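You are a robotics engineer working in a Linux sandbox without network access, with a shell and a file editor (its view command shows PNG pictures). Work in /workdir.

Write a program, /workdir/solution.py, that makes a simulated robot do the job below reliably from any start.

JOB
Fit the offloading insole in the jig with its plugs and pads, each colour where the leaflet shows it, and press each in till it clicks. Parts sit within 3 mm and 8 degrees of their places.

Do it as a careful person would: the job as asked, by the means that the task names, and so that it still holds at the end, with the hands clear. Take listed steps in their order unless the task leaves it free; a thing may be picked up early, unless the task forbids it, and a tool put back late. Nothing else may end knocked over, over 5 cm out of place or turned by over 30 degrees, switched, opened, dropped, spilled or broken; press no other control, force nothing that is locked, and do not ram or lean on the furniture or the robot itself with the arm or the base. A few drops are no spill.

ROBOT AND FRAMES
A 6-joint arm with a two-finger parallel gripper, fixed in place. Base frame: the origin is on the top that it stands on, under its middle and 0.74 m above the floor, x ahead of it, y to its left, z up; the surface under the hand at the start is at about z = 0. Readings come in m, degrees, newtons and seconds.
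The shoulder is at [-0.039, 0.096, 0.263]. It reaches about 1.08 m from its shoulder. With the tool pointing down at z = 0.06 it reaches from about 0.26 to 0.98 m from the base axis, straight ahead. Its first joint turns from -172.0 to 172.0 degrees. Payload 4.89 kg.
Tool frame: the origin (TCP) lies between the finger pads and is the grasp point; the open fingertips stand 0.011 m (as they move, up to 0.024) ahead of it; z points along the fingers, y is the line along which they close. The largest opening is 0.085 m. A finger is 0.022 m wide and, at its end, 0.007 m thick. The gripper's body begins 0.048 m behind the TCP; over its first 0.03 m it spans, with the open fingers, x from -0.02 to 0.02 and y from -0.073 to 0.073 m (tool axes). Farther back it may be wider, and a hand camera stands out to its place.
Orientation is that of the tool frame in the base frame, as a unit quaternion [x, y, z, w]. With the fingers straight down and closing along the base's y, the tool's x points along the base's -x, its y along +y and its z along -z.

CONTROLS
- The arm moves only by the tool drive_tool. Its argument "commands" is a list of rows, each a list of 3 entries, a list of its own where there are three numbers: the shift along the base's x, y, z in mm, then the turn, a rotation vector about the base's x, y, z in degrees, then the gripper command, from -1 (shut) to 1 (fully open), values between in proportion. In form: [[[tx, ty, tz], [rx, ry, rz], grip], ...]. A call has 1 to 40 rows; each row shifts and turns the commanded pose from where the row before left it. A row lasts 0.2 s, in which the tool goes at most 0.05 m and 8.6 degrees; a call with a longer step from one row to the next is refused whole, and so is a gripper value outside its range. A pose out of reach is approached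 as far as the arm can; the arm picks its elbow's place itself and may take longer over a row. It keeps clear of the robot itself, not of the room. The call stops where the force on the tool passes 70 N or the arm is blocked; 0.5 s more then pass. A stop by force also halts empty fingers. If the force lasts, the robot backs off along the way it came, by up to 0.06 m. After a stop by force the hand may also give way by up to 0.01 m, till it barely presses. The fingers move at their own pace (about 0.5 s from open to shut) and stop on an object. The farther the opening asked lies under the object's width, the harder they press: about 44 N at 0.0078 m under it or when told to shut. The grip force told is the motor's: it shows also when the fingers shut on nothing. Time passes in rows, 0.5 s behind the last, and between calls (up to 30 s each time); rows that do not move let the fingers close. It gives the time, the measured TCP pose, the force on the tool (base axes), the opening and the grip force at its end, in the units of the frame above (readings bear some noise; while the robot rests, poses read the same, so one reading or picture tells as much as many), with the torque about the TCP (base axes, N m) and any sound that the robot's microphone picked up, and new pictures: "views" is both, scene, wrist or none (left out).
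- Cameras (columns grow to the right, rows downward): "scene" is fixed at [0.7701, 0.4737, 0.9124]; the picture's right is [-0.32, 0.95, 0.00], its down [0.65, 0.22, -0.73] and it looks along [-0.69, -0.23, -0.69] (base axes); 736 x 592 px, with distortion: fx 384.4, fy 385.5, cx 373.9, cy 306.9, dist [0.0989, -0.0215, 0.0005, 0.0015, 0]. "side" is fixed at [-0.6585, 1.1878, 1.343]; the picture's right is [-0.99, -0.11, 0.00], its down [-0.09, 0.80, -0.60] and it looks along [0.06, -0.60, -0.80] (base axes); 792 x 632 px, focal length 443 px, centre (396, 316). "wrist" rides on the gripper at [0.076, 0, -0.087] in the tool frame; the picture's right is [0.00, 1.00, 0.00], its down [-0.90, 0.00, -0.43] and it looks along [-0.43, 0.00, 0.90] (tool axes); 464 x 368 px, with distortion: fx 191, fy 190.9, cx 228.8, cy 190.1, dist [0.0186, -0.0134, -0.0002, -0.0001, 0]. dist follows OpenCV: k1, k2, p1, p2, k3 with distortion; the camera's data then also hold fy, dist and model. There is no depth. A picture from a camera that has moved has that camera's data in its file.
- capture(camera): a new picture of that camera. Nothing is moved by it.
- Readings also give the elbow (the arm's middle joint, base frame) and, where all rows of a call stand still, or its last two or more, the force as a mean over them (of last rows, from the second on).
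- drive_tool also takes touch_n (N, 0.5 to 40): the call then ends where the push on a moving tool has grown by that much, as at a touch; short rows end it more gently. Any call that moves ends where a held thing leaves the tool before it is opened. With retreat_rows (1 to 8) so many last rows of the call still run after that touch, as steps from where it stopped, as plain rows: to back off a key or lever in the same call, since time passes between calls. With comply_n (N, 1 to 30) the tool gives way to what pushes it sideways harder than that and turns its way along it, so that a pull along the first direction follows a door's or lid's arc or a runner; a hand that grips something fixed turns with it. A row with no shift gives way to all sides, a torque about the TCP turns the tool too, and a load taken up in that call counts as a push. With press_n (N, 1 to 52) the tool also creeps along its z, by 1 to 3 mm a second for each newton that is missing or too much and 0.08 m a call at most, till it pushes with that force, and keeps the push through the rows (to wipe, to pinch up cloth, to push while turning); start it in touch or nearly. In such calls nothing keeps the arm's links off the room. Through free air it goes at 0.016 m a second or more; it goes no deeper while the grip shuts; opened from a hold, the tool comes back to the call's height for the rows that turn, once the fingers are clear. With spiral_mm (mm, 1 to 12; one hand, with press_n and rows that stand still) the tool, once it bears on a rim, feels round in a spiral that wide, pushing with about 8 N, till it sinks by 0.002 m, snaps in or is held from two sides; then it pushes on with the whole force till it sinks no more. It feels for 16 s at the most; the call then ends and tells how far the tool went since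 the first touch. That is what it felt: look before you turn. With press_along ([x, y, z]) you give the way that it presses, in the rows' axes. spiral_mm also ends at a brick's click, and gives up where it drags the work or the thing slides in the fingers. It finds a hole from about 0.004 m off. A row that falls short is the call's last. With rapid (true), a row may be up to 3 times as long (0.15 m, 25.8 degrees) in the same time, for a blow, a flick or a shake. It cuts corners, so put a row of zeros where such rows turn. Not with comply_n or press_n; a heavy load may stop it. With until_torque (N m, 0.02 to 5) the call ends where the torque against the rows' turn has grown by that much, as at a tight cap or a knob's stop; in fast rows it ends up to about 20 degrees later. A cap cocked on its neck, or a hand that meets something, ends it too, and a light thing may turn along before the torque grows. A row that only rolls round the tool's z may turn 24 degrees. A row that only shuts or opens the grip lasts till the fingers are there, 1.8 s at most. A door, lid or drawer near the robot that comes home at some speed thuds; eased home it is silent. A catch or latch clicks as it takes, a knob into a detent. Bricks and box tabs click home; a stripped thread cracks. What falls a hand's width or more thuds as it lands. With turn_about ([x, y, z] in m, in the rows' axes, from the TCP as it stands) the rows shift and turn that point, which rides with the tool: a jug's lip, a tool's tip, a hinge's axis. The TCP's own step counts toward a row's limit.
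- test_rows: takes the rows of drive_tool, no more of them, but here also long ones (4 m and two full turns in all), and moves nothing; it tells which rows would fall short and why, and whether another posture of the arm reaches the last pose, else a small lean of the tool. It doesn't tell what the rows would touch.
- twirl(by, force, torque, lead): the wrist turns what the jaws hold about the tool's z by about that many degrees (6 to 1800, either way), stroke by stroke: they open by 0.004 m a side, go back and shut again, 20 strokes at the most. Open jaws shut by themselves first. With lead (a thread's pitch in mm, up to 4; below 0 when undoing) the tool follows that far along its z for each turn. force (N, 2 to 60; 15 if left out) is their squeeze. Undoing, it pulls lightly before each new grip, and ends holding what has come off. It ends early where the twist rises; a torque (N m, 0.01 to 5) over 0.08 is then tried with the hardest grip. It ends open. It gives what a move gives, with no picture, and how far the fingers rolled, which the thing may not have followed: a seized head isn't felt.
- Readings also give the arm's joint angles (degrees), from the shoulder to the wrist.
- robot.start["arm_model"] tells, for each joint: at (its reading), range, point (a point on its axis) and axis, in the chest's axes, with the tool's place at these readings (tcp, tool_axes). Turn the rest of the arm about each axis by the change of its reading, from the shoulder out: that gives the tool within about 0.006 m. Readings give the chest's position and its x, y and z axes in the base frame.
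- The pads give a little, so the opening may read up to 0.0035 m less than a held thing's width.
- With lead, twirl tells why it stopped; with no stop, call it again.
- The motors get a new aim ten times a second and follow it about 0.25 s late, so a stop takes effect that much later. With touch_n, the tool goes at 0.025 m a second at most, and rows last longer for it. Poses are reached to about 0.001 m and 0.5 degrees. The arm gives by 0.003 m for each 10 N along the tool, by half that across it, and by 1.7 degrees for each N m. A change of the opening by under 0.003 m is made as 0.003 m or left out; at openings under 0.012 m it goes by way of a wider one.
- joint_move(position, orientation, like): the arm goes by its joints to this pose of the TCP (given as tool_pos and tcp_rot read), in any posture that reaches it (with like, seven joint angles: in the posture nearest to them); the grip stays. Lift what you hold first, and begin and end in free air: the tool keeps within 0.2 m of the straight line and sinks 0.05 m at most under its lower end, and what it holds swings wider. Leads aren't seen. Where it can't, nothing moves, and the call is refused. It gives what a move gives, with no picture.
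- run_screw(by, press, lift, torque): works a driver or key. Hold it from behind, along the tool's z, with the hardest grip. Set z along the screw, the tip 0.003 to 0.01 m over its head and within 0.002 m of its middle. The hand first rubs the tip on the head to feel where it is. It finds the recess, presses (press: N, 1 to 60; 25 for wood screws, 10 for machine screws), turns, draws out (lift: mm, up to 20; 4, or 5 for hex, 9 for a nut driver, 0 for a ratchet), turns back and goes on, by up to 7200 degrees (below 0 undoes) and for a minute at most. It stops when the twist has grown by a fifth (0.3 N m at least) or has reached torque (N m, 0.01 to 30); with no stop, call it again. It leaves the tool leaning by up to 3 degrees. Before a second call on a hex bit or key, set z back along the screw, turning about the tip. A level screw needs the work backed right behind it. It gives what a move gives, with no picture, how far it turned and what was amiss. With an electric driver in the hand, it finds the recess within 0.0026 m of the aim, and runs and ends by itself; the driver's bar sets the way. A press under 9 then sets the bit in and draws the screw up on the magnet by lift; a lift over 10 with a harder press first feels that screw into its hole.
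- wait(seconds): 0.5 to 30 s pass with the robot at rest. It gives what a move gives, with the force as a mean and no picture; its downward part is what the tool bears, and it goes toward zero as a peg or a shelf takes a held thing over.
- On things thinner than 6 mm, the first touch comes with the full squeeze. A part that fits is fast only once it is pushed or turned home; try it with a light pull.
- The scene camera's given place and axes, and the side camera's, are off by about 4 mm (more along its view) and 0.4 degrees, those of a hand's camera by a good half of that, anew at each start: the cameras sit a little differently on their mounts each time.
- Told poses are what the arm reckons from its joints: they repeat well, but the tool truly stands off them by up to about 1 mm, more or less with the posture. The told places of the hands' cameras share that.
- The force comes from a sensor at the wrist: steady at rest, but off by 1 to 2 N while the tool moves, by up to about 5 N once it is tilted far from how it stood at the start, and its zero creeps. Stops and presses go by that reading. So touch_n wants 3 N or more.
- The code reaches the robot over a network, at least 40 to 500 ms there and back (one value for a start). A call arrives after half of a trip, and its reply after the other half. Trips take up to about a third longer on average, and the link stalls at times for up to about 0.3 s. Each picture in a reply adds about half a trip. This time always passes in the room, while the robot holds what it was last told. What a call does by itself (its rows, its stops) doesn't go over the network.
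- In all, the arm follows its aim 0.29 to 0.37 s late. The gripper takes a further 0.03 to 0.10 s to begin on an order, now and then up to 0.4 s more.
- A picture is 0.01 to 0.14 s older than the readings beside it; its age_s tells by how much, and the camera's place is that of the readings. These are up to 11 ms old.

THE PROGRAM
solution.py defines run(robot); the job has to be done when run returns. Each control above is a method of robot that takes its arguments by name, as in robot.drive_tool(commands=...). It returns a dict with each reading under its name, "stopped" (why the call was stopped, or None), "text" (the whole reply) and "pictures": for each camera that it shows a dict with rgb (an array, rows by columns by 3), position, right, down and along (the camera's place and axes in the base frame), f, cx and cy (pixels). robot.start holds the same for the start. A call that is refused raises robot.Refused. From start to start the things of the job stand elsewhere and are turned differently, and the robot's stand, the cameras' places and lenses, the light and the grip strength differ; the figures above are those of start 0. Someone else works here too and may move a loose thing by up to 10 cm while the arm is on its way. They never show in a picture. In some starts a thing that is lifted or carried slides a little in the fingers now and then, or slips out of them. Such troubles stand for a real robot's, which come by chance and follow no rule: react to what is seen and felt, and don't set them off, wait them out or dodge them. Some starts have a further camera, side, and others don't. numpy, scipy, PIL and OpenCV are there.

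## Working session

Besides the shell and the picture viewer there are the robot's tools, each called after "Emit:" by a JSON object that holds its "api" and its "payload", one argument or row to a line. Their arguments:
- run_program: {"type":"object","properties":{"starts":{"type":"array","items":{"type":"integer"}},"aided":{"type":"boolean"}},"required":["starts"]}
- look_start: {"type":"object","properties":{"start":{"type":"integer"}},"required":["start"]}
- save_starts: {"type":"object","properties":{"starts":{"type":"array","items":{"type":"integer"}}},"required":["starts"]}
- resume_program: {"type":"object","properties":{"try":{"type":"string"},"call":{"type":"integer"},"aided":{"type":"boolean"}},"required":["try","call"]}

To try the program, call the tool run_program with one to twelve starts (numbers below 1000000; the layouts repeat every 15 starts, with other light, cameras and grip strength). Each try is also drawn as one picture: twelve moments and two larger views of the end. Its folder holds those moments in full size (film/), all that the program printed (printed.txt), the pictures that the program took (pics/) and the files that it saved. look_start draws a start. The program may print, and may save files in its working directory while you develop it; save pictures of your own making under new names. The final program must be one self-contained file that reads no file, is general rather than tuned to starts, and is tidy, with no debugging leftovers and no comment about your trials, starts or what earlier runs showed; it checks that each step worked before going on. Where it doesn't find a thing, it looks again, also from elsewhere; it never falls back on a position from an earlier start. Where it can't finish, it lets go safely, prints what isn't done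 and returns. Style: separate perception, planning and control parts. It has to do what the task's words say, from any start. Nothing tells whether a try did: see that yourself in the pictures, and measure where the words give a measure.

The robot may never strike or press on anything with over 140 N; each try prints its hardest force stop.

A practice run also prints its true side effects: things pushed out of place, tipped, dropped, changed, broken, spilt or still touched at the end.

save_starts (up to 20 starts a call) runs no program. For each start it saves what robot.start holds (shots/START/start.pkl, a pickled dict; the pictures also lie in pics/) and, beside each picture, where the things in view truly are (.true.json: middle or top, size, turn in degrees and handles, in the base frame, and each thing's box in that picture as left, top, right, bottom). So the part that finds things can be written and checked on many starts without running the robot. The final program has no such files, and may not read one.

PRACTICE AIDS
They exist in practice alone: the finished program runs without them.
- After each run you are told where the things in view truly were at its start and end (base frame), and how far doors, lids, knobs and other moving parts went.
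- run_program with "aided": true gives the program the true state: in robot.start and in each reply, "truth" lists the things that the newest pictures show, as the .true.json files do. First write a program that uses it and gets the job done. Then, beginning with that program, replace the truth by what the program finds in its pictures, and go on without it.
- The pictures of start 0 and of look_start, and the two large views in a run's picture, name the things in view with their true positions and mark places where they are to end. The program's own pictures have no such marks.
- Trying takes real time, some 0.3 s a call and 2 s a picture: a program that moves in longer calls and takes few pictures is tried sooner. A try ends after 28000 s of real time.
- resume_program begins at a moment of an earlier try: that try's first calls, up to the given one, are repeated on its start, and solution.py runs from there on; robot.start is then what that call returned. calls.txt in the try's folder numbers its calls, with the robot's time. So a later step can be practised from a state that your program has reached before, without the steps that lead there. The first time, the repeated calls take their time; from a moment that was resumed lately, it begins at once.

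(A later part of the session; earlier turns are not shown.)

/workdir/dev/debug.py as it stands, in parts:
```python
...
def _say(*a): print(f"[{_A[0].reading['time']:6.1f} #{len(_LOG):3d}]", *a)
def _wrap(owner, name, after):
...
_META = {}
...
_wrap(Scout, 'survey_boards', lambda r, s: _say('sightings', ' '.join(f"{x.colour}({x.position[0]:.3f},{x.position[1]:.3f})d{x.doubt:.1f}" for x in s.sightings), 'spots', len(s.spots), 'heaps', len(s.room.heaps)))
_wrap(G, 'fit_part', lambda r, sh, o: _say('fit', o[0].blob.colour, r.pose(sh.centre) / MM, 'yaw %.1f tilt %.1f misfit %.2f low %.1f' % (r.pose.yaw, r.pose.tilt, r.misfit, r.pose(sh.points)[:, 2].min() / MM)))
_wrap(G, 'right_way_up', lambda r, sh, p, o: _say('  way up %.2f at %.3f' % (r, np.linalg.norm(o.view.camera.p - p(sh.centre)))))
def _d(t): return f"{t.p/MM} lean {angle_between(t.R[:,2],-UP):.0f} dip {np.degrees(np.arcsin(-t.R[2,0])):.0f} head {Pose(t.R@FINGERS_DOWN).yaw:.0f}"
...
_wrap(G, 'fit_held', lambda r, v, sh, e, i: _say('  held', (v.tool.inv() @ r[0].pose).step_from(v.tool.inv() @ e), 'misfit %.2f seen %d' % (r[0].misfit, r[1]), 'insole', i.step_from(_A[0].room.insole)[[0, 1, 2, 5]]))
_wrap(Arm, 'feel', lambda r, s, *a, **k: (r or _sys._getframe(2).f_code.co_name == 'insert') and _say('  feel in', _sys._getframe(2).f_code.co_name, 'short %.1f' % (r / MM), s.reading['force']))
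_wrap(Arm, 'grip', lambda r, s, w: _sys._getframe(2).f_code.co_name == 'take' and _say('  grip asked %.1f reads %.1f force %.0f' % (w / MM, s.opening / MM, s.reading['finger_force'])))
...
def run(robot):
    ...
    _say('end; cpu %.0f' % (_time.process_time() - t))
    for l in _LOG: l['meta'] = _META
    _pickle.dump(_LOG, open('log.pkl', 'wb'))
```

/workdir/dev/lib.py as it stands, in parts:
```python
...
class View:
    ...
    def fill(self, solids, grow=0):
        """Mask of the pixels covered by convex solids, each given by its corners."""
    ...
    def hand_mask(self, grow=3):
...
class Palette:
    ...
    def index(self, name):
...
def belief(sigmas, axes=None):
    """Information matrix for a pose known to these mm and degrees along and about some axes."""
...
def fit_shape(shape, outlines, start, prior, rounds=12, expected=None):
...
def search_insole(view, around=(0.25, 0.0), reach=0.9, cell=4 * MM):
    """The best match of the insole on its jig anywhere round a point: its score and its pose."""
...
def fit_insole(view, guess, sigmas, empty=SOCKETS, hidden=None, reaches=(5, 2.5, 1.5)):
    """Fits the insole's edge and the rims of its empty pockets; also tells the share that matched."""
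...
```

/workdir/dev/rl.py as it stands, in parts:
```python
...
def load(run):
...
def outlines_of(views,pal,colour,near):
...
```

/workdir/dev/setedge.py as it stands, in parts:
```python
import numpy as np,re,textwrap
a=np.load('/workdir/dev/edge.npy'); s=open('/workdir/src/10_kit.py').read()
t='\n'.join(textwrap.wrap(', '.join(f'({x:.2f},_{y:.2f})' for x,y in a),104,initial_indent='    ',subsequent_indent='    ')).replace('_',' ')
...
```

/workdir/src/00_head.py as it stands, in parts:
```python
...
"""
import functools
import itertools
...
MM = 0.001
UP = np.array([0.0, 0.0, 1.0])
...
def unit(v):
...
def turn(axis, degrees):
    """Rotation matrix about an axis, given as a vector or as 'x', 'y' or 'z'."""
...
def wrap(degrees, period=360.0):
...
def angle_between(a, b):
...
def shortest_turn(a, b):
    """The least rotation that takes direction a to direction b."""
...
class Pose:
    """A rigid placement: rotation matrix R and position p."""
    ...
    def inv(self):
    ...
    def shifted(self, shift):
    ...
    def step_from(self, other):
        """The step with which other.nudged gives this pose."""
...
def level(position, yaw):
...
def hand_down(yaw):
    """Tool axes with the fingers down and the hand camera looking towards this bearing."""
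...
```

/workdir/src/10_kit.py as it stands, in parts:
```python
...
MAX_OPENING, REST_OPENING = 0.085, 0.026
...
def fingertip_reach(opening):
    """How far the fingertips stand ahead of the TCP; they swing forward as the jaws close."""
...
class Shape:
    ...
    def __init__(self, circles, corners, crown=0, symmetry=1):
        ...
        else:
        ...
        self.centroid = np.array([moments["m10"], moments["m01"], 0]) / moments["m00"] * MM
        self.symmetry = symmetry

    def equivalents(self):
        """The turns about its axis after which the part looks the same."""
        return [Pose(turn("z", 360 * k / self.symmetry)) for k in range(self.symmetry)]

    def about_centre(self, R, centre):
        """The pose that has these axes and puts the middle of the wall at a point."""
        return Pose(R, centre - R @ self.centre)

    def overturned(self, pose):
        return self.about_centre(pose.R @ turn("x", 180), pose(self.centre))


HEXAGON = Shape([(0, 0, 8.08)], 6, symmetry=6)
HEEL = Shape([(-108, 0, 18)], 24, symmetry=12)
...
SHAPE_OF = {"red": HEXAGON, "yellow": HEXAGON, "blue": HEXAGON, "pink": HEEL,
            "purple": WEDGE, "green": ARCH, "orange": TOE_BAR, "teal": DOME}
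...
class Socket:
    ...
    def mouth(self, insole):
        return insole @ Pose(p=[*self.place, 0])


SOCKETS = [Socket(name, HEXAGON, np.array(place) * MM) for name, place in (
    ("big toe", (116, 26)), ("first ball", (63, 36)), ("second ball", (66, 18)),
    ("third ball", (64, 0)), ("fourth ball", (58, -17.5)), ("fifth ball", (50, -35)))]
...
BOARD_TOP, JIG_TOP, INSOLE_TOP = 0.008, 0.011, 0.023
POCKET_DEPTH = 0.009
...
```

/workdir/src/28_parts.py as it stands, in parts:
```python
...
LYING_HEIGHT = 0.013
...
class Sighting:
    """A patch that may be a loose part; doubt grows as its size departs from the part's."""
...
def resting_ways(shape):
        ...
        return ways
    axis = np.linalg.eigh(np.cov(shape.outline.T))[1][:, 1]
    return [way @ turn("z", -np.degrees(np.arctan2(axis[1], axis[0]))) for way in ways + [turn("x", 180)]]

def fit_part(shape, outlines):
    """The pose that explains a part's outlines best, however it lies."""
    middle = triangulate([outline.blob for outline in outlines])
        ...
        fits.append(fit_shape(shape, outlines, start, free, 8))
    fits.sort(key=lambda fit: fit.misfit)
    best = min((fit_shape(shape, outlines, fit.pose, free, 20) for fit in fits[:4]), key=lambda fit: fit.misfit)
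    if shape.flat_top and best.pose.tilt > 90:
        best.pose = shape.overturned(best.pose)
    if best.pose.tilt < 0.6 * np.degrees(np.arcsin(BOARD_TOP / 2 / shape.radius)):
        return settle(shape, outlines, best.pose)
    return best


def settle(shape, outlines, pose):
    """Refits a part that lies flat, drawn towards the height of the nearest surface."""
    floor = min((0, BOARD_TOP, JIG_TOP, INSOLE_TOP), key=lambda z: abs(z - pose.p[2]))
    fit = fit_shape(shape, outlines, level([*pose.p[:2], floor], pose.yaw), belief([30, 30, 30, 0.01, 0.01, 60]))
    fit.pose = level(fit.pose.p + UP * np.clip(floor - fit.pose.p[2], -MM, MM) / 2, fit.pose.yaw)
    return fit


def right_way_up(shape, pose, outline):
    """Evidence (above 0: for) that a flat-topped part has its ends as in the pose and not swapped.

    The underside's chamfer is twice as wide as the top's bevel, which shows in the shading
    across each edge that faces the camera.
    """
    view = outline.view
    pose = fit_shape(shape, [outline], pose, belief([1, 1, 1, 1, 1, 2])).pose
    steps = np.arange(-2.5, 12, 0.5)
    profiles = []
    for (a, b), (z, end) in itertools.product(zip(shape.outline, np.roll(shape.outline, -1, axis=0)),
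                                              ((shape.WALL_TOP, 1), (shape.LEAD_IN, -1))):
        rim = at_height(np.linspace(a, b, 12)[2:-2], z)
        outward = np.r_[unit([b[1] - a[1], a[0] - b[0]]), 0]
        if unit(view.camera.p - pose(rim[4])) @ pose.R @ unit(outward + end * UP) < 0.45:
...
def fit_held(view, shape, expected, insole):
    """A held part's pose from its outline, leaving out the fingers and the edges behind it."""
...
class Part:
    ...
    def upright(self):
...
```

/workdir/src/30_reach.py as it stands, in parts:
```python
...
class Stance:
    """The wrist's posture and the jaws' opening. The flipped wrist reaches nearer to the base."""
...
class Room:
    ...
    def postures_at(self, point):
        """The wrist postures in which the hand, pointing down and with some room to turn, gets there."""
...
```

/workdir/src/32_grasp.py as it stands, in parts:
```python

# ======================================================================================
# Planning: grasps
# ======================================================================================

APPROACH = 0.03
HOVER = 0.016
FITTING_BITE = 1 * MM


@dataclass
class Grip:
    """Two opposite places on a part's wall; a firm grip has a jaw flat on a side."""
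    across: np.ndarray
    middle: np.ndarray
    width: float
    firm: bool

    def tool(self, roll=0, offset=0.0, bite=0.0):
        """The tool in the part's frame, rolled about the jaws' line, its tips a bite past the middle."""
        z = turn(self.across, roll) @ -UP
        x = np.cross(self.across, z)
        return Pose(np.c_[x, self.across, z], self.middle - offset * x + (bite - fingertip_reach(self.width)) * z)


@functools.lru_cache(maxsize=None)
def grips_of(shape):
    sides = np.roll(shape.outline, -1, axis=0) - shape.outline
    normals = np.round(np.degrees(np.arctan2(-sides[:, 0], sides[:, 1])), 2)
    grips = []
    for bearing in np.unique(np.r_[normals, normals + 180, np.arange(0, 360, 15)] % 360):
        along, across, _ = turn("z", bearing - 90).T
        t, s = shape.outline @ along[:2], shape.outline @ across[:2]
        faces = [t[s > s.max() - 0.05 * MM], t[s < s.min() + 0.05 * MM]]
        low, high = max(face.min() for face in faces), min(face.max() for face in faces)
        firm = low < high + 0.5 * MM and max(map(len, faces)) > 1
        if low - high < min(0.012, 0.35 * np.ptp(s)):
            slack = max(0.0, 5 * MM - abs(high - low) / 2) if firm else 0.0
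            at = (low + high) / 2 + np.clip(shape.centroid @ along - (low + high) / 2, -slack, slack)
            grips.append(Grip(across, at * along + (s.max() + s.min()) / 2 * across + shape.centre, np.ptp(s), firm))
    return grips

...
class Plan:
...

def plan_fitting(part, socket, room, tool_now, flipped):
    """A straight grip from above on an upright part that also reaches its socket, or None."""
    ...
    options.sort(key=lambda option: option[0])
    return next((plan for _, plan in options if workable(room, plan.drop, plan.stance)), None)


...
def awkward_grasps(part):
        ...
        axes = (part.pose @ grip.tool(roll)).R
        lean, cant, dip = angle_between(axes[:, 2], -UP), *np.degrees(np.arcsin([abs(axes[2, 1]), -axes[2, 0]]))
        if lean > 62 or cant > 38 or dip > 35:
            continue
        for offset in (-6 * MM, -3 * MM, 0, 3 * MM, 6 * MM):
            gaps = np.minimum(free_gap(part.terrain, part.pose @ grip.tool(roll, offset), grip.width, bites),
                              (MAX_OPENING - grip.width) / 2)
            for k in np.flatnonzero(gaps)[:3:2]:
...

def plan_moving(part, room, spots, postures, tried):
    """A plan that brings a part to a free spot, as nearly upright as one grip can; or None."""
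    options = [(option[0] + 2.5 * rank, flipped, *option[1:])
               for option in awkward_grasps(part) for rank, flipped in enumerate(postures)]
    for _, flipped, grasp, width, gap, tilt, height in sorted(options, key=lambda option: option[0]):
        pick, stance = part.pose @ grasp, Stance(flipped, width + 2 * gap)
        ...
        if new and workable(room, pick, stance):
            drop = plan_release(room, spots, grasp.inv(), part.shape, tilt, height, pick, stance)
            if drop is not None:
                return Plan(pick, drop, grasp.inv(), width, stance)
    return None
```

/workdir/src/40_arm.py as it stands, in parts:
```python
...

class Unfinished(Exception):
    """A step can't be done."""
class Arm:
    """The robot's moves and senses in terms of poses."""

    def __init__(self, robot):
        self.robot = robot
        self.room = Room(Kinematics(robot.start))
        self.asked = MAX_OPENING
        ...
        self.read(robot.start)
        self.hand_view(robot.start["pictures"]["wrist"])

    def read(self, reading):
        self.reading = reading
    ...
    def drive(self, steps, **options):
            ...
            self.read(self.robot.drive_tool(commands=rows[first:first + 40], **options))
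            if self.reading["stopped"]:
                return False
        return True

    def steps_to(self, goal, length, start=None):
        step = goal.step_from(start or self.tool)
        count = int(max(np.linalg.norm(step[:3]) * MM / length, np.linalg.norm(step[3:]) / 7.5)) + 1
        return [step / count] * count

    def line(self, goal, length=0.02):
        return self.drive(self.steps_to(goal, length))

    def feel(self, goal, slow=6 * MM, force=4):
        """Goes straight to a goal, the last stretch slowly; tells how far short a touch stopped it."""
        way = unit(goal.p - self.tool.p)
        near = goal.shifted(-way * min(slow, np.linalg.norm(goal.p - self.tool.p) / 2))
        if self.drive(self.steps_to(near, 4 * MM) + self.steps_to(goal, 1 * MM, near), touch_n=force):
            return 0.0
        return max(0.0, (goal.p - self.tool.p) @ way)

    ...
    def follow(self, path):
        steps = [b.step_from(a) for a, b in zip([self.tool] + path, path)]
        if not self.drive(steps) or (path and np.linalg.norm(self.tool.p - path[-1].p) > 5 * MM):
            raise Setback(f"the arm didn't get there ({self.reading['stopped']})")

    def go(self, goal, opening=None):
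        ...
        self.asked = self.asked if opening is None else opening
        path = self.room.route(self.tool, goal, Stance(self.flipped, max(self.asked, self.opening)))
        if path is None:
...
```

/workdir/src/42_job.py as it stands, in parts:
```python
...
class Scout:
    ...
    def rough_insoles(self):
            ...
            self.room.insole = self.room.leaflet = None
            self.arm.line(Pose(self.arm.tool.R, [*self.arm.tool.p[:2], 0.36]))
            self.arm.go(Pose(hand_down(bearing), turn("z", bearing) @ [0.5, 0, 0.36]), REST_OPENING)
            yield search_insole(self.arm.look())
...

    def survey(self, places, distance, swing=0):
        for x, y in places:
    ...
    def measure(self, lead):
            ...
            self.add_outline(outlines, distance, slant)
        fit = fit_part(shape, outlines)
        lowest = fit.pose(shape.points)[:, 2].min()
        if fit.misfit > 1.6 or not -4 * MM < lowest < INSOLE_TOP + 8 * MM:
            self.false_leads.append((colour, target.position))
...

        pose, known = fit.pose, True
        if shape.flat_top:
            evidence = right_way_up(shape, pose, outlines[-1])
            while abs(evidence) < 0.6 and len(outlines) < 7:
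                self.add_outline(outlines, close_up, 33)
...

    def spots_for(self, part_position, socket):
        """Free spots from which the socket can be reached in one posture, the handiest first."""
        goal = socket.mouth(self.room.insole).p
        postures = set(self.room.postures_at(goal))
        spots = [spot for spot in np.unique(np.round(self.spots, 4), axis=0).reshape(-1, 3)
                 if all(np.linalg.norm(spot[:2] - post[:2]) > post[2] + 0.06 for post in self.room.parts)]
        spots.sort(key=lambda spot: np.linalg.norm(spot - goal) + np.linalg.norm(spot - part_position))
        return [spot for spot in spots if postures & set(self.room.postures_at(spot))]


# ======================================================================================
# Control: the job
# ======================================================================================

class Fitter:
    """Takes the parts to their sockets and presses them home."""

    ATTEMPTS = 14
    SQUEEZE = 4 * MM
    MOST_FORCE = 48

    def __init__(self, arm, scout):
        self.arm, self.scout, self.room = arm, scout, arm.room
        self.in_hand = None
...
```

```bash
cd /workdir && python - <<'E'
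def sub(p,a,b,n=1):
    s=open(p).read(); assert s.count(a)>=1,(p,a); open(p,'w').write(s.replace(a,b) if n==0 else s.replace(a,b,n))
# ---- arm bookkeeping
p='src/40_arm.py'
sub(p,'''        self.hand_view(robot.start["pictures"]["wrist"])
''','''        self.hand_view(robot.start["pictures"]["wrist"])
        self.commanded = self.tool
''')
sub(p,'''    """The robot's moves and senses in terms of poses."""
''','''    """The robot's moves and senses in terms of poses.

    Rows are steps of the commanded pose, which the tool trails a little, so both are kept.
    """
''')
sub(p,'''            if self.reading["stopped"]:
                return False
        return True

    def steps_to(self, goal, length, start=None):
        step = goal.step_from(start or self.tool)
''','''            if self.reading["stopped"]:
                self.commanded = self.tool
                return False
        self.commanded = functools.reduce(Pose.nudged, steps, self.commanded)
        return True

    def steps_to(self, goal, length, start=None):
        step = goal.step_from(start or self.commanded)
''')
sub(p,'''        way = unit(goal.p - self.tool.p)
        near = goal.shifted(-way * min(slow, np.linalg.norm(goal.p - self.tool.p) / 2))
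''','''        way = unit(goal.p - self.commanded.p)
        near = goal.shifted(-way * min(slow, np.linalg.norm(goal.p - self.commanded.p) / 2))
''')
sub(p,'''        steps = [b.step_from(a) for a, b in zip([self.tool] + path, path)]
        if not self.drive(steps) or (path and np.linalg.norm(self.tool.p - path[-1].p) > 5 * MM):
            raise Setback(f"the arm didn't get there ({self.reading['stopped']})")
''','''        steps = [b.step_from(a) for a, b in zip([self.commanded] + path, path)]
        if not self.drive(steps) or np.linalg.norm(self.tool.p - self.commanded.p) > 3 * MM:
            self.commanded = self.tool
            raise Setback(f"the arm didn't get there ({self.reading['stopped']})")
''')
sub(p,'self.room.route(self.tool, goal,','self.room.route(self.commanded, goal,')
sub(p,'''                continue
            if flipped == self.flipped:
''','''                continue
            self.commanded = self.tool
            if flipped == self.flipped:
''')
sub(p,'''    def line(self, goal, length=0.02):
        return self.drive(self.steps_to(goal, length))
''','''    def line(self, goal, length=0.02):
        return self.drive(self.steps_to(goal, length))

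    def rise(self, height, length=0.02):
        return self.line(self.commanded.shifted(height * UP), length)

    @property
    def upward_force(self):
        return self.reading["force"][2]
''')
# ---- part fit
p='src/28_parts.py'
s=open(p).read()
a=s.index('    fits.sort(key=lambda fit: fit.misfit)'); b=s.index('def right_way_up')
s=s[:a]+'''    fits.sort(key=lambda fit: fit.misfit)
    poses = [fit_shape(shape, outlines, fit.pose, free, 20).pose for fit in fits[:3]]
    poses.append(fit_shape(shape, outlines, shape.overturned(poses[0]), free, 20).pose)
    pose = min(poses, key=lambda pose: mismatch(shape, outlines, pose))
    if shape.flat_top and pose.tilt > 90:
        pose = shape.overturned(pose)
    if pose.tilt < 0.6 * np.degrees(np.arcsin(BOARD_TOP / 2 / shape.radius)):
        pose = settle(shape, outlines, pose)
    return pose, mismatch(shape, outlines, pose)


def nearest_floor(height):
    return min((0, BOARD_TOP, JIG_TOP, INSOLE_TOP), key=lambda floor: abs(floor - height))


def mismatch(shape, outlines, pose):
    """How badly a pose suits the outlines, each allowed a small shift, and the surface below."""
    leeway = belief([0.5, 0.5, 0.5, 0.1, 0.1, 0.1])
    misfit = np.mean([fit_shape(shape, [outline], pose, leeway, 4).misfit for outline in outlines])
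    lowest = pose(shape.points)[:, 2].min()
    return misfit + min(0.15 * ((lowest - nearest_floor(lowest)) / MM) ** 2, 0.6) + 0.05 * (pose.tilt > 120)


def settle(shape, outlines, pose):
    """Refits a part that lies flat, drawn towards the height of the nearest surface."""
    floor = nearest_floor(pose.p[2])
    pose = fit_shape(shape, outlines, level([*pose.p[:2], floor], pose.yaw), belief([30, 30, 30, 0.01, 0.01, 60])).pose
    return level(pose.p + UP * np.clip(floor - pose.p[2], -MM, MM) / 2, pose.yaw)


'''+s[b:]
s=s.replace('''    """The pose that explains a part's outlines best, however it lies."""''','''    """The pose that explains a part's outlines best, however it lies, and its mismatch."""''')
s=s.replace('''    axis = np.linalg.eigh(np.cov(shape.outline.T))[1][:, 1]
    return [way @ turn("z", -np.degrees(np.arctan2(axis[1], axis[0]))) for way in ways + [turn("x", 180)]]''','''    return [way @ shortest_turn(shape.long_axis, [1, 0, 0]) for way in ways + [turn("x", 180)]]''')
open(p,'w').write(s)
p='src/10_kit.py'
sub(p,'''        self.symmetry = symmetry

''','''        self.symmetry = symmetry
        self.long_axis = unit([*np.subtract(circles[-1], circles[0])[:2], 0]) if crown else np.array([1.0, 0, 0])

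''')
sub(p,'''    def about_centre(self, R, centre):
        """The pose that has these axes and puts the middle of the wall at a point."""
        return Pose(R, centre - R @ self.centre)

    def overturned(self, pose):
        return self.about_centre(pose.R @ turn("x", 180), pose(self.centre))
''','''    def overturned(self, pose):
        """The pose with the wall in the same place, but top and underside swapped."""
        R, pivot = pose.R @ turn(self.long_axis, 180), self.centre + self.centroid
        return Pose(R, pose(pivot) - R @ pivot)
''')
# ---- plans with routes
p='src/32_grasp.py'
sub(p,'''*np.degrees(np.arcsin([abs(axes[2, 1]), -axes[2, 0]]))''','''abs(90 - angle_between(axes[:, 1], UP)), angle_between(axes[:, 0], UP) - 90''')
sub(p,'''        lean, cant, dip = angle_between(axes[:, 2], -UP), abs(90 - angle_between(axes[:, 1], UP)), angle_between(axes[:, 0], UP) - 90
''','''        dip, cant, lean = (angle_between(axis, UP) - rest for axis, rest in zip(axes.T, (90, 90, 180)))
        cant, lean = abs(cant), abs(lean)
''')
sub(p,'''def plan_fitting(part''','''def routable(room, plan, tool_now, flipped_now):
    """Whether clear routes lead to a plan's pick and on to its drop."""
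    start = tool_now if plan.stance.flipped == flipped_now else room.flip_places(tool_now)[0]
    stops = [start, backed_off(plan.pick), plan.drop.shifted(APPROACH * UP)]
    return all(room.route(a, b, plan.stance) is not None for a, b in zip(stops, stops[1:]))


def plan_fitting(part''')
sub(p,'''    return next((plan for _, plan in options if workable(room, plan.drop, plan.stance)), None)''','''    return next((plan for _, plan in options
                 if workable(room, plan.drop, plan.stance) and routable(room, plan, tool_now, flipped)), None)''')
sub(p,'''def plan_moving(part, room, spots, postures, tried):''','''def plan_moving(part, room, spots, tool_now, flipped_now, tried):''')
sub(p,'''    options = [(option[0] + 2.5 * rank, flipped, *option[1:])
               for option in awkward_grasps(part) for rank, flipped in enumerate(postures)]
''','''    options = [(option[0] + 2.5 * (flipped != flipped_now), flipped, *option[1:])
               for option in awkward_grasps(part) for flipped in (False, True)]
''')
sub(p,'''            drop = plan_release(room, spots, grasp.inv(), part.shape, tilt, height, pick, stance)
            if drop is not None:
                return Plan(pick, drop, grasp.inv(), width, stance)
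''','''            drop = plan_release(room, spots[flipped], grasp.inv(), part.shape, tilt, height, pick, stance)
            plan = Plan(pick, drop, grasp.inv(), width, stance)
            if drop is not None and routable(room, plan, tool_now, flipped_now):
                return plan
''')
E
python - <<'E'
p='/workdir/src/42_job.py'
s=open(p).read()
def sub(a,b):
    global s
    assert a in s,a; s=s.replace(a,b,1)
sub('''            self.arm.line(Pose(self.arm.tool.R, [*self.arm.tool.p[:2], 0.36]))
''','''            self.arm.rise(0.36 - self.arm.tool.p[2])
''')
sub('''        fit = fit_part(shape, outlines)
        lowest = fit.pose(shape.points)[:, 2].min()
        if fit.misfit > 1.6 or not -4 * MM < lowest < INSOLE_TOP + 8 * MM:''','''        pose, misfit = fit_part(shape, outlines)
        if misfit > 2.1 or not -4 * MM < pose(shape.points)[:, 2].min() < INSOLE_TOP + 8 * MM:''')
sub('''        pose, known = fit.pose, True
''','''        known = True
''')
sub("while abs(evidence) < 0.6 and len(outlines) < 7:","while abs(evidence) < 1 and len(outlines) < 8:")
a=s.index('    def spots_for'); 
s=s[:a]+'''    def spots_for(self, part_position, socket):
        """For each wrist posture, the free spots from which the socket can be reached, the handiest first."""
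        goal = socket.mouth(self.room.insole).p
        at_goal = set(self.room.postures_at(goal))
        spots = [(spot, at_goal & set(self.room.postures_at(spot)))
                 for spot in np.unique(np.round(self.spots, 4), axis=0).reshape(-1, 3)
                 if all(np.linalg.norm(spot[:2] - post[:2]) > post[2] + 0.06 for post in self.room.parts)]
        spots.sort(key=lambda entry: np.linalg.norm(entry[0] - goal) + np.linalg.norm(entry[0] - part_position))
        return {flipped: [spot for spot, postures in sorted(spots, key=lambda entry: flipped not in entry[1]) if postures]
                for flipped in (False, True)}

    def relocate_insole(self):
        """Finds the insole afresh near its last place."""
        view = self.arm.view(self.room.insole.p, 0.26)
        score, guess = search_insole(view, self.room.insole.p[:2], 0.3, 3 * MM)
        fit, share = fit_insole(view, guess, [6, 6, 0.5, 0.1, 0.1, 3], self.empty, view.hand_mask(), (8, 5, 3, 1.5))
        if score > 0.3 and share > 0.6:
            self.room.insole = fit.pose

    @property
    def empty(self):
        return [socket for socket in SOCKETS if socket not in self.filled]
'''
open(p,'w').write(s)
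open('/workdir/src/44_fitter.py','w').write('''

# ======================================================================================
# Control: the job
# ======================================================================================

class Fitter:
    """Takes the parts to their sockets and presses them home."""

    ATTEMPTS = 14
    SQUEEZE = 4 * MM
    ENTRY = 3.4 * MM
    MOST_FORCE = 57
    STIFFNESS = 10 / (3 * MM)

    def __init__(self, arm, scout):
        self.arm, self.scout, self.room = arm, scout, arm.room
        self.in_hand = None

    def fit(self, socket, colour):
        """Fits one part and tells whether it clicked; one that lies awkwardly is first set upright."""
        near, tried, nudged = socket.mouth(self.room.insole).p, [], False
        for _ in range(self.ATTEMPTS):
            try:
                lead = self.scout.search(colour, near)
                near = lead.position
                if np.linalg.norm((near - socket.middle(self.room.insole))[:2]) < 6 * MM and not nudged:
                    nudged = True
                    self.hover_over(socket)
                    return self.press(socket, colour)
                self.arm.set_posture(self.postures(near, socket)[0])
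                part = self.scout.measure(lead)
                now = self.arm.tool, self.arm.flipped
                plan = plan_fitting(part, socket, self.room, *now) if part.upright else None
                if plan is not None:
                    self.take(part, plan)
                    self.insert(socket, plan)
                    return self.press(socket, colour)
                plan = plan_moving(part, self.room, self.scout.spots_for(part.position, socket), *now, tried)
                if plan is None:
                    raise Setback(f"there is no room to grip the {colour} part")
                tried.append(plan.pick)
                self.take(part, plan)
                near, nudged = self.put_down(plan.drop), False
            except Setback as setback:
                print(f"{socket.name}: {setback}; trying again")
                near = self.recover(socket, near)
                if isinstance(setback, InsoleMoved):
                    self.scout.relocate_insole()
        raise Unfinished(f"the {colour} part could not be fitted")

    def postures(self, position, socket):
        """Both wrist postures, first the one that reaches a part and, if it can, its socket too."""
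        at_part, at_socket = (self.room.postures_at(p) for p in (position, socket.mouth(self.room.insole).p))
        return sorted((False, True), key=lambda flipped: (
            flipped not in at_part, flipped not in at_socket if at_part else flipped, flipped != self.arm.flipped))

    def take(self, part, plan):
        arm = self.arm
        arm.set_posture(plan.stance.flipped)
        self.scout.expect(part.colour, part.position)
        arm.go(backed_off(plan.pick), plan.stance.opening)
        if arm.feel(plan.pick, force=5) < 2.5 * MM:
            arm.grip(plan.width - self.SQUEEZE)
        if not arm.holds(plan.width):
            arm.grip(plan.stance.opening)
            arm.line(backed_off(plan.pick))
            raise Setback(f"the {part.colour} part wasn't gripped")
        self.scout.keep(self.scout.sightings[:-1])
        self.in_hand = (part, plan)
        plan.hold = plan.hold.shifted([0, 0, (plan.pick.p - arm.tool.p) @ plan.pick.R[:, 2]])
        arm.line(backed_off(plan.pick), 0.01)
        self.check_hold()

    def check_hold(self):
        part, plan = self.in_hand
        if not self.arm.holds(plan.width):
            raise Setback(f"the {part.colour} part slipped")

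    def put_down(self, drop):
        """Lowers the held part till it touches, lets go, and tells where it lies."""
        arm, (part, plan) = self.arm, self.in_hand
        arm.go(drop.shifted(APPROACH * UP))
        arm.feel(drop.shifted(-0.8 * MM * UP), 12 * MM)
        place = arm.tool(plan.hold(part.shape.centre))
        self.let_go(plan.width + 10 * MM)
        arm.line(backed_off(arm.commanded, 0.02).shifted(0.02 * UP), 0.01)
        self.scout.expect(part.colour, place)
        return place

    def let_go(self, opening):
        self.arm.grip(min(opening, MAX_OPENING))
        self.in_hand = None

    def recover(self, socket, near):
        """Frees the hand after a setback and tells where to look for the part next."""
        if self.in_hand is None:
            return near
        arm, (part, plan) = self.arm, self.in_hand
        _, tilt, height = best_release(part.shape, plan.hold, plan.width)
        spots = self.scout.spots_for(arm.tool.p, socket)[arm.flipped]
        drop = plan_release(self.room, spots, plan.hold, part.shape, tilt, height - 2 * MM, arm.tool, plan.stance)
        for place in (drop or plan.pick, plan.pick):
            if arm.reading["finger_force"] > 4:
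                with contextlib.suppress(Setback):
                    return self.put_down(place)
        if arm.reading["finger_force"] > 4:
            arm.feel(Pose(arm.tool.R, [*arm.tool.p[:2], fingertip_reach(plan.width)]), 0.03)
            self.let_go(plan.width + 10 * MM)
            arm.rise(0.04)
        self.in_hand, place = None, np.r_[arm.tool([0, 0, 0.024])[:2], LYING_HEIGHT]
        self.scout.expect(part.colour, place)
        return place

    def aim(self, socket, plan):
        """From a picture of both, the tool pose that puts the held part in its socket's mouth."""
        view, shape = self.arm.look(), socket.shape
        expected = view.tool @ plan.hold
        hidden = view.hand_mask() | view.fill([expected(shape.points)], 6)
        insole, share = fit_insole(view, self.room.insole, [2, 2, 2, 0.1, 0.1, 0.3], self.scout.empty, hidden)
        if share < 0.6:
            raise InsoleMoved("the insole isn't where it was")
        held, seen = fit_held(view, shape, expected, insole.pose)
        slip = (view.tool.inv() @ held.pose).step_from(plan.hold)
        if seen < 6 or held.misfit > 1.6 or np.abs(slip[:3]).max() > 2.2 or np.abs(slip[3:5]).max() > 3:
            raise Setback("the part has shifted in the fingers")
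        plan.hold, mouth = view.tool.inv() @ held.pose, socket.mouth(insole.pose)
        spin = turn("z", wrap(mouth.yaw - held.pose.yaw, 360 / shape.symmetry))
        return Pose(spin @ view.tool.R, mouth.p + spin @ (view.tool.p - held.pose.p))

    def insert(self, socket, plan):
        """Lowers the held part into the mouth of its pocket, feeling round for it, and lets go."""
        arm = self.arm
        arm.go(plan.drop.shifted(APPROACH * UP))
        arm.line(plan.drop.shifted(HOVER * UP), 0.008)
        self.check_hold()
        mouth, rest = self.aim(socket, plan), arm.upward_force
        for x, y in ((0, 0), (1.1, 0), (-1.1, 0), (0, 1.1), (0, -1.1), (2.2, 0), (-2.2, 0)):
            above = mouth.shifted(mouth.R @ [x * MM, y * MM, 0] + 3 * MM * UP)
            inside = above.shifted(-(3 * MM + self.ENTRY) * UP)
            arm.drive(arm.steps_to(above, 6 * MM) + [np.zeros(6)] + arm.steps_to(inside, 1.5 * MM, above))
            self.check_hold()
            if mouth.p[2] - arm.tool.p[2] > 1.8 * MM and arm.upward_force - rest < 5:
                self.let_go(plan.width + 6 * MM)
                arm.rise(socket.shape.height + 8 * MM, 0.008)
                return
            arm.line(above)
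        arm.line(mouth.shifted(HOVER * UP))
        raise Setback("the part doesn't enter its pocket")

    def hover_over(self, socket):
        """Brings the empty hand over a socket."""
        arm, point = self.arm, socket.middle(self.room.insole)
        arm.set_posture(self.postures(point, socket)[0])
        heading = self.room.coordinates(arm.tool, arm.flipped)[3]
        tools = [Pose(hand_down(heading + swing), point + 0.025 * UP) for swing in sorted(range(-150, 181, 30), key=abs)]
        tool = next((tool for tool in tools if workable(self.room, tool, Stance(arm.flipped))), tools[0])
        arm.go(tool.shifted(APPROACH * UP), REST_OPENING)

    def press(self, socket, colour):
        """Presses the part with the shut fingertips, harder by degrees; tells whether it clicked."""
        arm, clicks, middle = self.arm, self.arm.clicks, socket.middle(self.room.insole)
        seated = Pose(arm.commanded.R, middle + (socket.shape.height - POCKET_DEPTH + fingertip_reach(0)) * UP)
        arm.asked = 0.0
        arm.drive(arm.steps_to(seated.shifted(0.015 * UP), 0.008) + [np.zeros(6)] * 2)
        rest = arm.upward_force
        if not self.bed_in(seated):
            arm.rise(0.03)
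            self.scout.expect(colour, middle)
            raise Setback("the part lies askew on its pocket")
        for _ in range(9):
            missing = self.MOST_FORCE - (arm.upward_force - rest)
            if arm.clicks > clicks or missing < 4:
                break
            arm.drive([np.r_[0, 0, -min(10, missing) / self.STIFFNESS / MM / 2, 0, 0, 0]] * 2)
        arm.line(seated.shifted(0.035 * UP), 0.012)
        self.scout.filled.append(socket)
        self.scout.keep([s for s in self.scout.sightings if np.linalg.norm((s.position - middle)[:2]) > 8 * MM])
        return arm.clicks > clicks

    def bed_in(self, seated):
        """Feels for the part and nudges it while it stands too high; tells whether it has sunk in."""
        arm = self.arm
        for x, y in ((0, 0), (2, 0), (-2, 0), (0, 2), (0, -2), (0, 0)):
            if arm.feel(seated.shifted(-2 * MM * UP), 0.01, 5) < 6 * MM:
                return True
            slide = np.r_[seated.R @ [x, y, 0], 0, 0, 0]
            arm.drive([np.r_[0, 0, -2, 0, 0, 0]] * 2 + [slide, np.zeros(6), np.r_[0, 0, 8, 0, 0, 0], -slide])
        return False


def run(robot):
    arm = Arm(robot)
    scout = Scout(arm)
    fitter = Fitter(arm, scout)
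    undone = [socket.name for socket in SOCKETS]
    try:
        scout.find_insole()
        steps = scout.read_leaflet()
        scout.survey_boards()
        for socket, colour in steps:
            try:
                if not fitter.fit(socket, colour):
                    raise Unfinished(f"the {colour} part was pressed, but no click was heard")
                undone.remove(socket.name)
                print(f"{socket.name}: the {colour} part clicked in")
            except (Unfinished, Setback) as reason:
                print(f"{socket.name}: {reason}")
    except (Unfinished, Setback, robot.Refused) as reason:
        print(f"Stopped: {reason}")
    arm.rise(max(0.0, 0.15 - arm.tool.p[2]))
    print("Not done: " + ", ".join(undone) if undone else "All parts are fitted.")
''')
p='/workdir/src/42_job.py'; s=open(p).read()
sub('''    def survey(self''','''    def expect(self, colour, position):
        self.keep(self.sightings + [Sighting(colour, position)])

    def survey(self''')
open(p,'w').write(s)
p='/workdir/src/40_arm.py'; s=open(p).read()
sub('''class Unfinished''','''class InsoleMoved(Setback):
    """The insole has to be found again."""


class Unfinished''')
open(p,'w').write(s)
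p='/workdir/src/00_head.py'; s=open(p).read()
sub('import functools','import contextlib\nimport functools')
open(p,'w').write(s)
p='/workdir/src/10_kit.py'; s=open(p).read()
sub('''        return insole @ Pose(p=[*self.place, 0])
''','''        return insole @ Pose(p=[*self.place, 0])

    def middle(self, insole):
        return self.mouth(insole)(self.shape.centroid)
''')
open(p,'w').write(s)
p='/workdir/dev/debug.py'; s=open(p).read()
sub('''_say('fit', o[0].blob.colour, r.pose(sh.centre) / MM, 'yaw %.1f tilt %.1f misfit %.2f low %.1f' % (r.pose.yaw, r.pose.tilt, r.misfit, r.pose(sh.points)[:, 2].min() / MM)))''','''_say('fit', o[0].blob.colour, r[0](sh.centre) / MM, 'yaw %.1f tilt %.1f misfit %.2f low %.1f' % (r[0].yaw, r[0].tilt, r[1], r[0](sh.points)[:, 2].min() / MM)))''')
sub('''_wrap(Arm, 'feel', lambda r, s, *a, **k: (r or _sys._getframe(2).f_code.co_name == 'insert') and''','''def _aim(r, s, *a): _META['mouth'] = r; _say('  aim lag', s.arm.commanded.step_from(s.arm.tool))
_wrap(Fitter, 'aim', _aim)
_wrap(Arm, 'drive', lambda r, s, *a, **k: _sys._getframe(2).f_code.co_name == 'insert' and _say('  entry', s.tool.step_from(_META['mouth'])[:3], s.reading['force']))
_FAIL = []
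def _rt(r, s, a, b, st):
    if r is None and len(_FAIL) < 30: _FAIL.append(_pickle.dumps((len(_LOG), a.R, a.p, b.R, b.p, st.flipped, st.opening, s.heaps, s.parts, s.leaflet and (s.leaflet.R, s.leaflet.p)))); _META['fail'] = _FAIL; _say('  no route', _sys._getframe(2).f_code.co_name, _d(a), _d(b), st)
_wrap(Room, 'route', _rt)
_wrap(Arm, 'feel', lambda r, s, *a, **k: r and''')
sub("    for l in _LOG: l['meta'] = _META","    _META.pop('mouth', None)\n    for l in _LOG: l['meta'] = _META")
open(p,'w').write(s)
E
dev/build.sh && cat > dev/t3.py <<'E'
from rl import *
log,V,pal,ins=load('007_start4')
for a,colour,near in [(86,'orange',[.934,-.169,.014]),(90,'orange',[.792,-.183,.014]),(98,'orange',[.729,-.177,.014]),(68,'purple',[.185,-.388,.014]),(73,'green',[.833,-.408,.012]),(27,'yellow',[.198,-.185,.014]),(46,'yellow',[.73,-.281,.014]),(103,'orange',[.389,-.211,.024]),(63,'pink',[.871,-.283,.014])]:
    sh=SHAPE_OF[colour]
    p,m=fit_part(sh,outlines_of(V[a:a+4],pal,colour,near)); print(colour,p.p/MM,round(p.tilt),round(p.yaw),round(m,2))
E
python dev/t3.py
```

```text
orange [ 933.06 -168.46    8.14] 0 -28 0.62
orange [ 791.85 -177.86   15.03] 94 -54 0.87
orange [ 729.48 -177.22    7.95] 0 -54 0.87
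purple [ 185.   -388.13    8.15] 0 119 0.68
green [ 832.92 -406.4     6.93] 22 -21 0.42
yellow [ 198.25 -184.87    8.38] 0 -83 1.22
yellow [ 730.13 -281.47    8.07] 0 41 1.13
orange [ 390.38 -209.93   18.6 ] 13 179 1.86
pink [ 871.15 -282.65    8.05] 0 163 0.33
```

Emit:
{"api": "run_program", "payload": {
  "starts": [0,8]
}}

```text
start 0: the program ran to its end; ended at 1781 s after 833 calls; force stops 0; side effects: none; picture: runs/010_start0/film.png
truly, at the start (base frame, m): heel plug middle [0.375, 0.432, 0.013], turned -105.0 degrees; arch pad middle [0.398, 0.647, 0.016], turned -133.0 degrees; side wedge middle [0.304, -0.144, 0.014], turned 37.0 degrees; forefoot dome middle [0.383, -0.205, 0.015], turned 71.0 degrees; toe bar middle [0.245, 0.624, 0.014], turned -140.0 degrees; soft plug middle [0.263, -0.038, 0.013], turned 58.0 degrees; medium plug middle [0.289, 0.59, 0.013], turned -65.0 degrees; firm plug middle [0.326, -0.199, 0.013], turned -157.0 degrees; firm plug middle [0.189, 0.498, 0.013], turned -78.0 degrees; medium plug middle [0.185, -0.052, 0.013], turned -110.0 degrees; soft plug middle [0.192, 0.633, 0.013], turned -159.0 degrees; offloading insole middle [0.221, 0.23, 0.017], turned -90.0 degrees; insole jig middle [0.225, 0.23, 0.01], turned -90.0 degrees; insole left board middle [0.263, 0.574, 0.004], turned -93.0 degrees; insole leaflet middle [0.537, 0.215, 0.133], turned -90.0 degrees
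truly, at the end (base frame, m): heel plug middle [0.22, 0.338, 0.019], turned -125.0 degrees; arch pad middle [0.235, 0.263, 0.023], turned -90.0 degrees; side wedge middle [0.199, 0.266, 0.021], turned -89.0 degrees; forefoot dome middle [0.221, 0.206, 0.022], turned -90.0 degrees; toe bar middle [0.212, 0.138, 0.021], turned -90.0 degrees; soft plug middle [0.247, 0.114, 0.019], turned 90.0 degrees; medium plug middle [0.289, 0.59, 0.013], turned -65.0 degrees; firm plug middle [0.326, -0.199, 0.013], turned -157.0 degrees; firm plug middle [0.189, 0.498, 0.013], turned -78.0 degrees; medium plug middle [0.185, -0.052, 0.013], turned -110.0 degrees; soft plug middle [0.257, 0.167, 0.019], turned -151.0 degrees; offloading insole middle [0.221, 0.23, 0.017], turned -90.0 degrees; insole jig middle [0.225, 0.23, 0.01], turned -90.0 degrees; insole leaflet middle [0.537, 0.215, 0.133], turned -90.0 degrees; insole right board middle [0.26, -0.092, 0.004], turned -90.0 degrees; insole left board middle [0.263, 0.574, 0.004], turned -93.0 degrees
l [360.86 229.14   5.53] yaw -89.4 tilt 0.0 misfit 0.17 low 0.0
[1626.5 #165]   grip asked 23.0 reads 26.9 force 17
[1631.1 #166]   held [ 0.26 -0.59 -0.09  0.01 -1.04  0.44] misfit 1.31 seen 45 insole [0.22 1.75 2.11 0.12]
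[1631.1 #166]   aim lag [-0.66 -0.29  0.01  0.23  0.07  0.03]
[1633.8 #166]   entry [-0.13  0.15  0.41] [-0.3, 1.4, 11.7]
[1637.0 #166]   entry [-0.43  0.65  0.11] [0.9, 1.4, 12.5]
[1640.3 #166]   entry [ 0.27 -0.75  0.01] [0.3, 1.6, 12.3]
[1643.6 #166]   entry [1.47 0.65 0.11] [0.8, 1.2, 11.9]
[1646.9 #166]   entry [-0.53  0.15  0.01] [0.9, 1.5, 12.2]
[1650.2 #166]   entry [-0.53  2.05 -3.89] [0.2, 0.6, 0.7]
[1656.7 #166]   feel in bed_in short 8.6 [0.8, 1.0, 0.9]
[1660.1 #166]   feel in bed_in short 8.6 [0.6, 1.2, 0.5]
[1663.5 #166]   feel in bed_in short 8.6 [0.9, 0.7, 0.4]
[1666.9 #166]   feel in bed_in short 8.7 [0.6, 1.1, 0.6]
[1670.3 #166]   feel in bed_in short 8.6 [0.9, 1.2, 1.3]
[1673.7 #166]   feel in bed_in short 8.3 [0.8, 0.6, 1.1]
forefoot dome: the part lies askew on its pocket; trying again
[1681.5 #166]   feel in bed_in short 8.7 [0.9, 1.0, 0.7]
[1685.0 #166]   feel in bed_in short 8.4 [1.3, 1.6, 0.9]
[1688.4 #166]   feel in bed_in short 8.3 [0.7, 1.5, 0.7]
[1691.8 #166]   feel in bed_in short 8.3 [0.8, 1.2, 0.9]
[1695.2 #166]   feel in bed_in short 8.2 [0.2, 1.3, 0.7]
[1698.7 #166]   feel in bed_in short 8.3 [0.5, 1.4, 0.8]
forefoot dome: the part lies askew on its pocket; trying again
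[1711.5 #170] fit teal [219.68 208.07  25.97] yaw -90.0 tilt 20.5 misfit 1.44 low 15.2
[1711.5 #170]   move [219.56 206.75  47.45] lean 1 dip -1 head -135 -> [360.32 235.65  25.98] lean 20 dip 20 head -75 w 34.4 open 44.4 flipped True hold [ 0.82 -1.15 21.48] result tilt 0
[1720.4 #170]   grip asked 30.4 reads 34.4 force 17
[1729.8 #170]   feel in put_down short 1.4 [1.1, 1.0, 1.0]
[1747.2 #174] fit teal [360.86 228.8    5.54] yaw -31.5 tilt 0.0 misfit 0.16 low 0.0
[1756.1 #174]   grip asked 23.0 reads 27.3 force 17
[1761.4 #175]   held [-0.11 -0.32  0.04 -0.02  0.47 -0.02] misfit 0.25 seen 55 insole [-0.47  0.73 -1.22 -0.22]
[1761.4 #175]   aim lag [-0.1  -0.54 -0.94 -0.03  0.25 -0.6 ]
[1764.3 #175]   entry [ 0.07  0.5  -1.66] [0.6, -0.8, 3.7]
[1767.6 #175]   entry [ 0.17 -0.3  -3.26] [0.7, 1.3, -0.2]
[1775.1 #175]   feel in bed_in short 2.2 [1.0, 0.5, 0.3]
[1777.6 #175]    ['heard: snap'] [1.6, 1.6, 15.7] z 52.9
forefoot dome: the teal part clicked in
Not done: second ball, third ball, fourth ball, fifth ball
[1780.8 #175] end; cpu 68

start 8: the program ran to its end; ended at 1472 s after 608 calls; force stops 0; side effects: none; picture: runs/010_start8/film.png
truly, at the start (base frame, m): heel plug middle [0.713, 0.167, 0.012], turned 113.0 degrees; arch pad middle [0.757, 0.299, 0.016], turned -134.0 degrees; side wedge middle [0.28, -0.198, 0.014], turned 9.0 degrees; forefoot dome middle [0.239, -0.283, 0.015], turned -149.0 degrees; toe bar middle [0.655, 0.442, 0.014], turned 113.0 degrees; medium plug middle [0.838, 0.308, 0.013], turned 3.0 degrees; firm plug middle [0.371, -0.136, 0.013], turned 131.0 degrees; firm plug middle [0.581, 0.331, 0.013], turned -129.0 degrees; soft plug middle [0.695, 0.396, 0.013], turned -58.0 degrees; insole leaflet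 middle [0.633, -0.123, 0.133], turned -136.0 degrees; insole right board middle [0.224, -0.138, 0.004], turned -135.0 degrees; offloading insole middle [0.425, 0.112, 0.017], turned -135.0 degrees; insole jig middle [0.428, 0.11, 0.01], turned -135.0 degrees
truly, at the end (base frame, m): heel plug middle [0.502, 0.188, 0.019], turned 124.0 degrees; arch pad middle [0.458, 0.125, 0.023], turned -135.0 degrees; side wedge middle [0.435, 0.153, 0.021], turned -135.0 degrees; forefoot dome middle [0.408, 0.095, 0.022], turned -134.0 degrees; toe bar middle [0.354, 0.054, 0.021], turned -136.0 degrees; medium plug middle [0.365, 0.102, 0.019], turned -16.0 degrees; firm plug middle [0.38, 0.067, 0.019], turned 165.0 degrees; firm plug middle [0.372, 0.083, 0.019], turned -135.0 degrees; medium plug middle [0.391, 0.053, 0.019], turned -135.0 degrees; soft plug middle [0.406, 0.042, 0.019], turned -75.0 degrees; offloading insole middle [0.425, 0.112, 0.017], turned -135.0 degrees; insole jig middle [0.428, 0.11, 0.01], turned -135.0 degrees; insole leaflet middle [0.633, -0.123, 0.133], turned -136.0 degrees; insole right board middle [0.224, -0.138, 0.004], turned -135.0 degrees; insole left board middle [0.687, 0.322, 0.004], turned -144.0 degrees
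asked 11.0 reads 14.4 force 19
[1207.0 #105]   held [-0.69  0.62 -0.08  0.03 -1.32 -3.27] misfit 1.80 seen 37 insole [ 1.1  -0.48  0.09 -0.13]
toe bar: the part has shifted in the fingers; trying again
[1214.9 #105]   feel in put_down short 2.8 [-0.1, 0.5, 0.7]
[1218.3 #105] flip to True
[1240.6 #109] fit orange [450.2  -57.19   5.54] yaw -132.4 tilt 0.0 misfit 0.27 low 0.0
[1249.2 #109]   grip asked 11.0 reads 14.0 force 18
[1254.6 #110]   held [-0.28  0.46 -0.04  0.02 -0.89 -1.56] misfit 1.89 seen 34 insole [ 0.84 -0.68 -0.04 -0.12]
toe bar: the part has shifted in the fingers; trying again
[1263.1 #110]   feel in put_down short 3.0 [0.0, 0.5, 1.4]
[1286.4 #114] fit orange [451.72 -58.05   5.57] yaw -133.0 tilt 0.0 misfit 0.31 low 0.1
[1296.9 #114]   grip asked 11.0 reads 14.4 force 20
[1302.2 #115]   held [ 0.14  0.89 -0.06  0.05 -1.22 -2.63] misfit 1.65 seen 37 insole [ 0.94 -0.77 -0.22 -0.14]
toe bar: the part has shifted in the fingers; trying again
[1310.4 #115]   feel in put_down short 2.9 [-0.4, 0.9, 0.8]
[1334.1 #119] fit orange [451.71 -56.89   5.78] yaw -131.5 tilt 0.0 misfit 0.31 low 0.3
[1344.6 #119]   grip asked 11.0 reads 14.4 force 20
[1349.8 #120]   held [-0.98  0.9  -0.06  0.03 -0.97 -3.04] misfit 1.80 seen 38 insole [ 0.9  -0.7  -0.28 -0.1 ]
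toe bar: the part has shifted in the fingers; trying again
[1357.8 #120]   feel in put_down short 3.0 [0.1, 0.7, 1.1]
[1384.0 #124] fit orange [452.05 -58.45   5.63] yaw -132.1 tilt 0.0 misfit 0.31 low 0.1
[1392.8 #124]   grip asked 11.0 reads 14.4 force 19
[1398.2 #125]   held [ 0.29 -0.22 -0.01 -0.01 -0.25  0.69] misfit 1.31 seen 19 insole [-0.03 -0.51  0.23 -0.02]
[1398.2 #125]   aim lag [ 0.19 -0.35 -0.08 -0.16  0.1   0.01]
[1401.8 #125]   entry [-0.   -0.04 -2.05] [-0.6, -0.5, 5.0]
[1410.6 #125]   feel in bed_in short 3.8 [0.4, 0.9, 1.1]
[1416.5 #125]    ['heard: snap'] [1.6, 0.5, 31.2] z 50.1
toe bar: the orange part clicked in
[1431.9 #129] fit teal [ 238.73 -282.06   13.63] yaw -148.9 tilt 0.0 misfit 0.20 low 8.1
[1441.6 #129]   grip asked 23.0 reads 26.8 force 22
[1449.9 #130]   held [ 1.05 -0.39 -0.04  0.01 -0.72  0.87] misfit 0.50 seen 44 insole [ 0.2  -0.25  0.1  -0.19]
[1449.9 #130]   aim lag [-0.39  0.98  0.96  0.15  0.29  0.16]
[1453.5 #130]   entry [ 0.47  0.55 -3.57] [-1.1, 4.0, 1.3]
[1461.4 #130]   feel in bed_in short 3.6 [0.3, 0.4, 1.1]
[1467.3 #130]    ['heard: snap'] [1.5, 0.7, 31.2] z 52.9
forefoot dome: the teal part clicked in
All parts are fitted.
[1471.3 #130] end; cpu 35
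```

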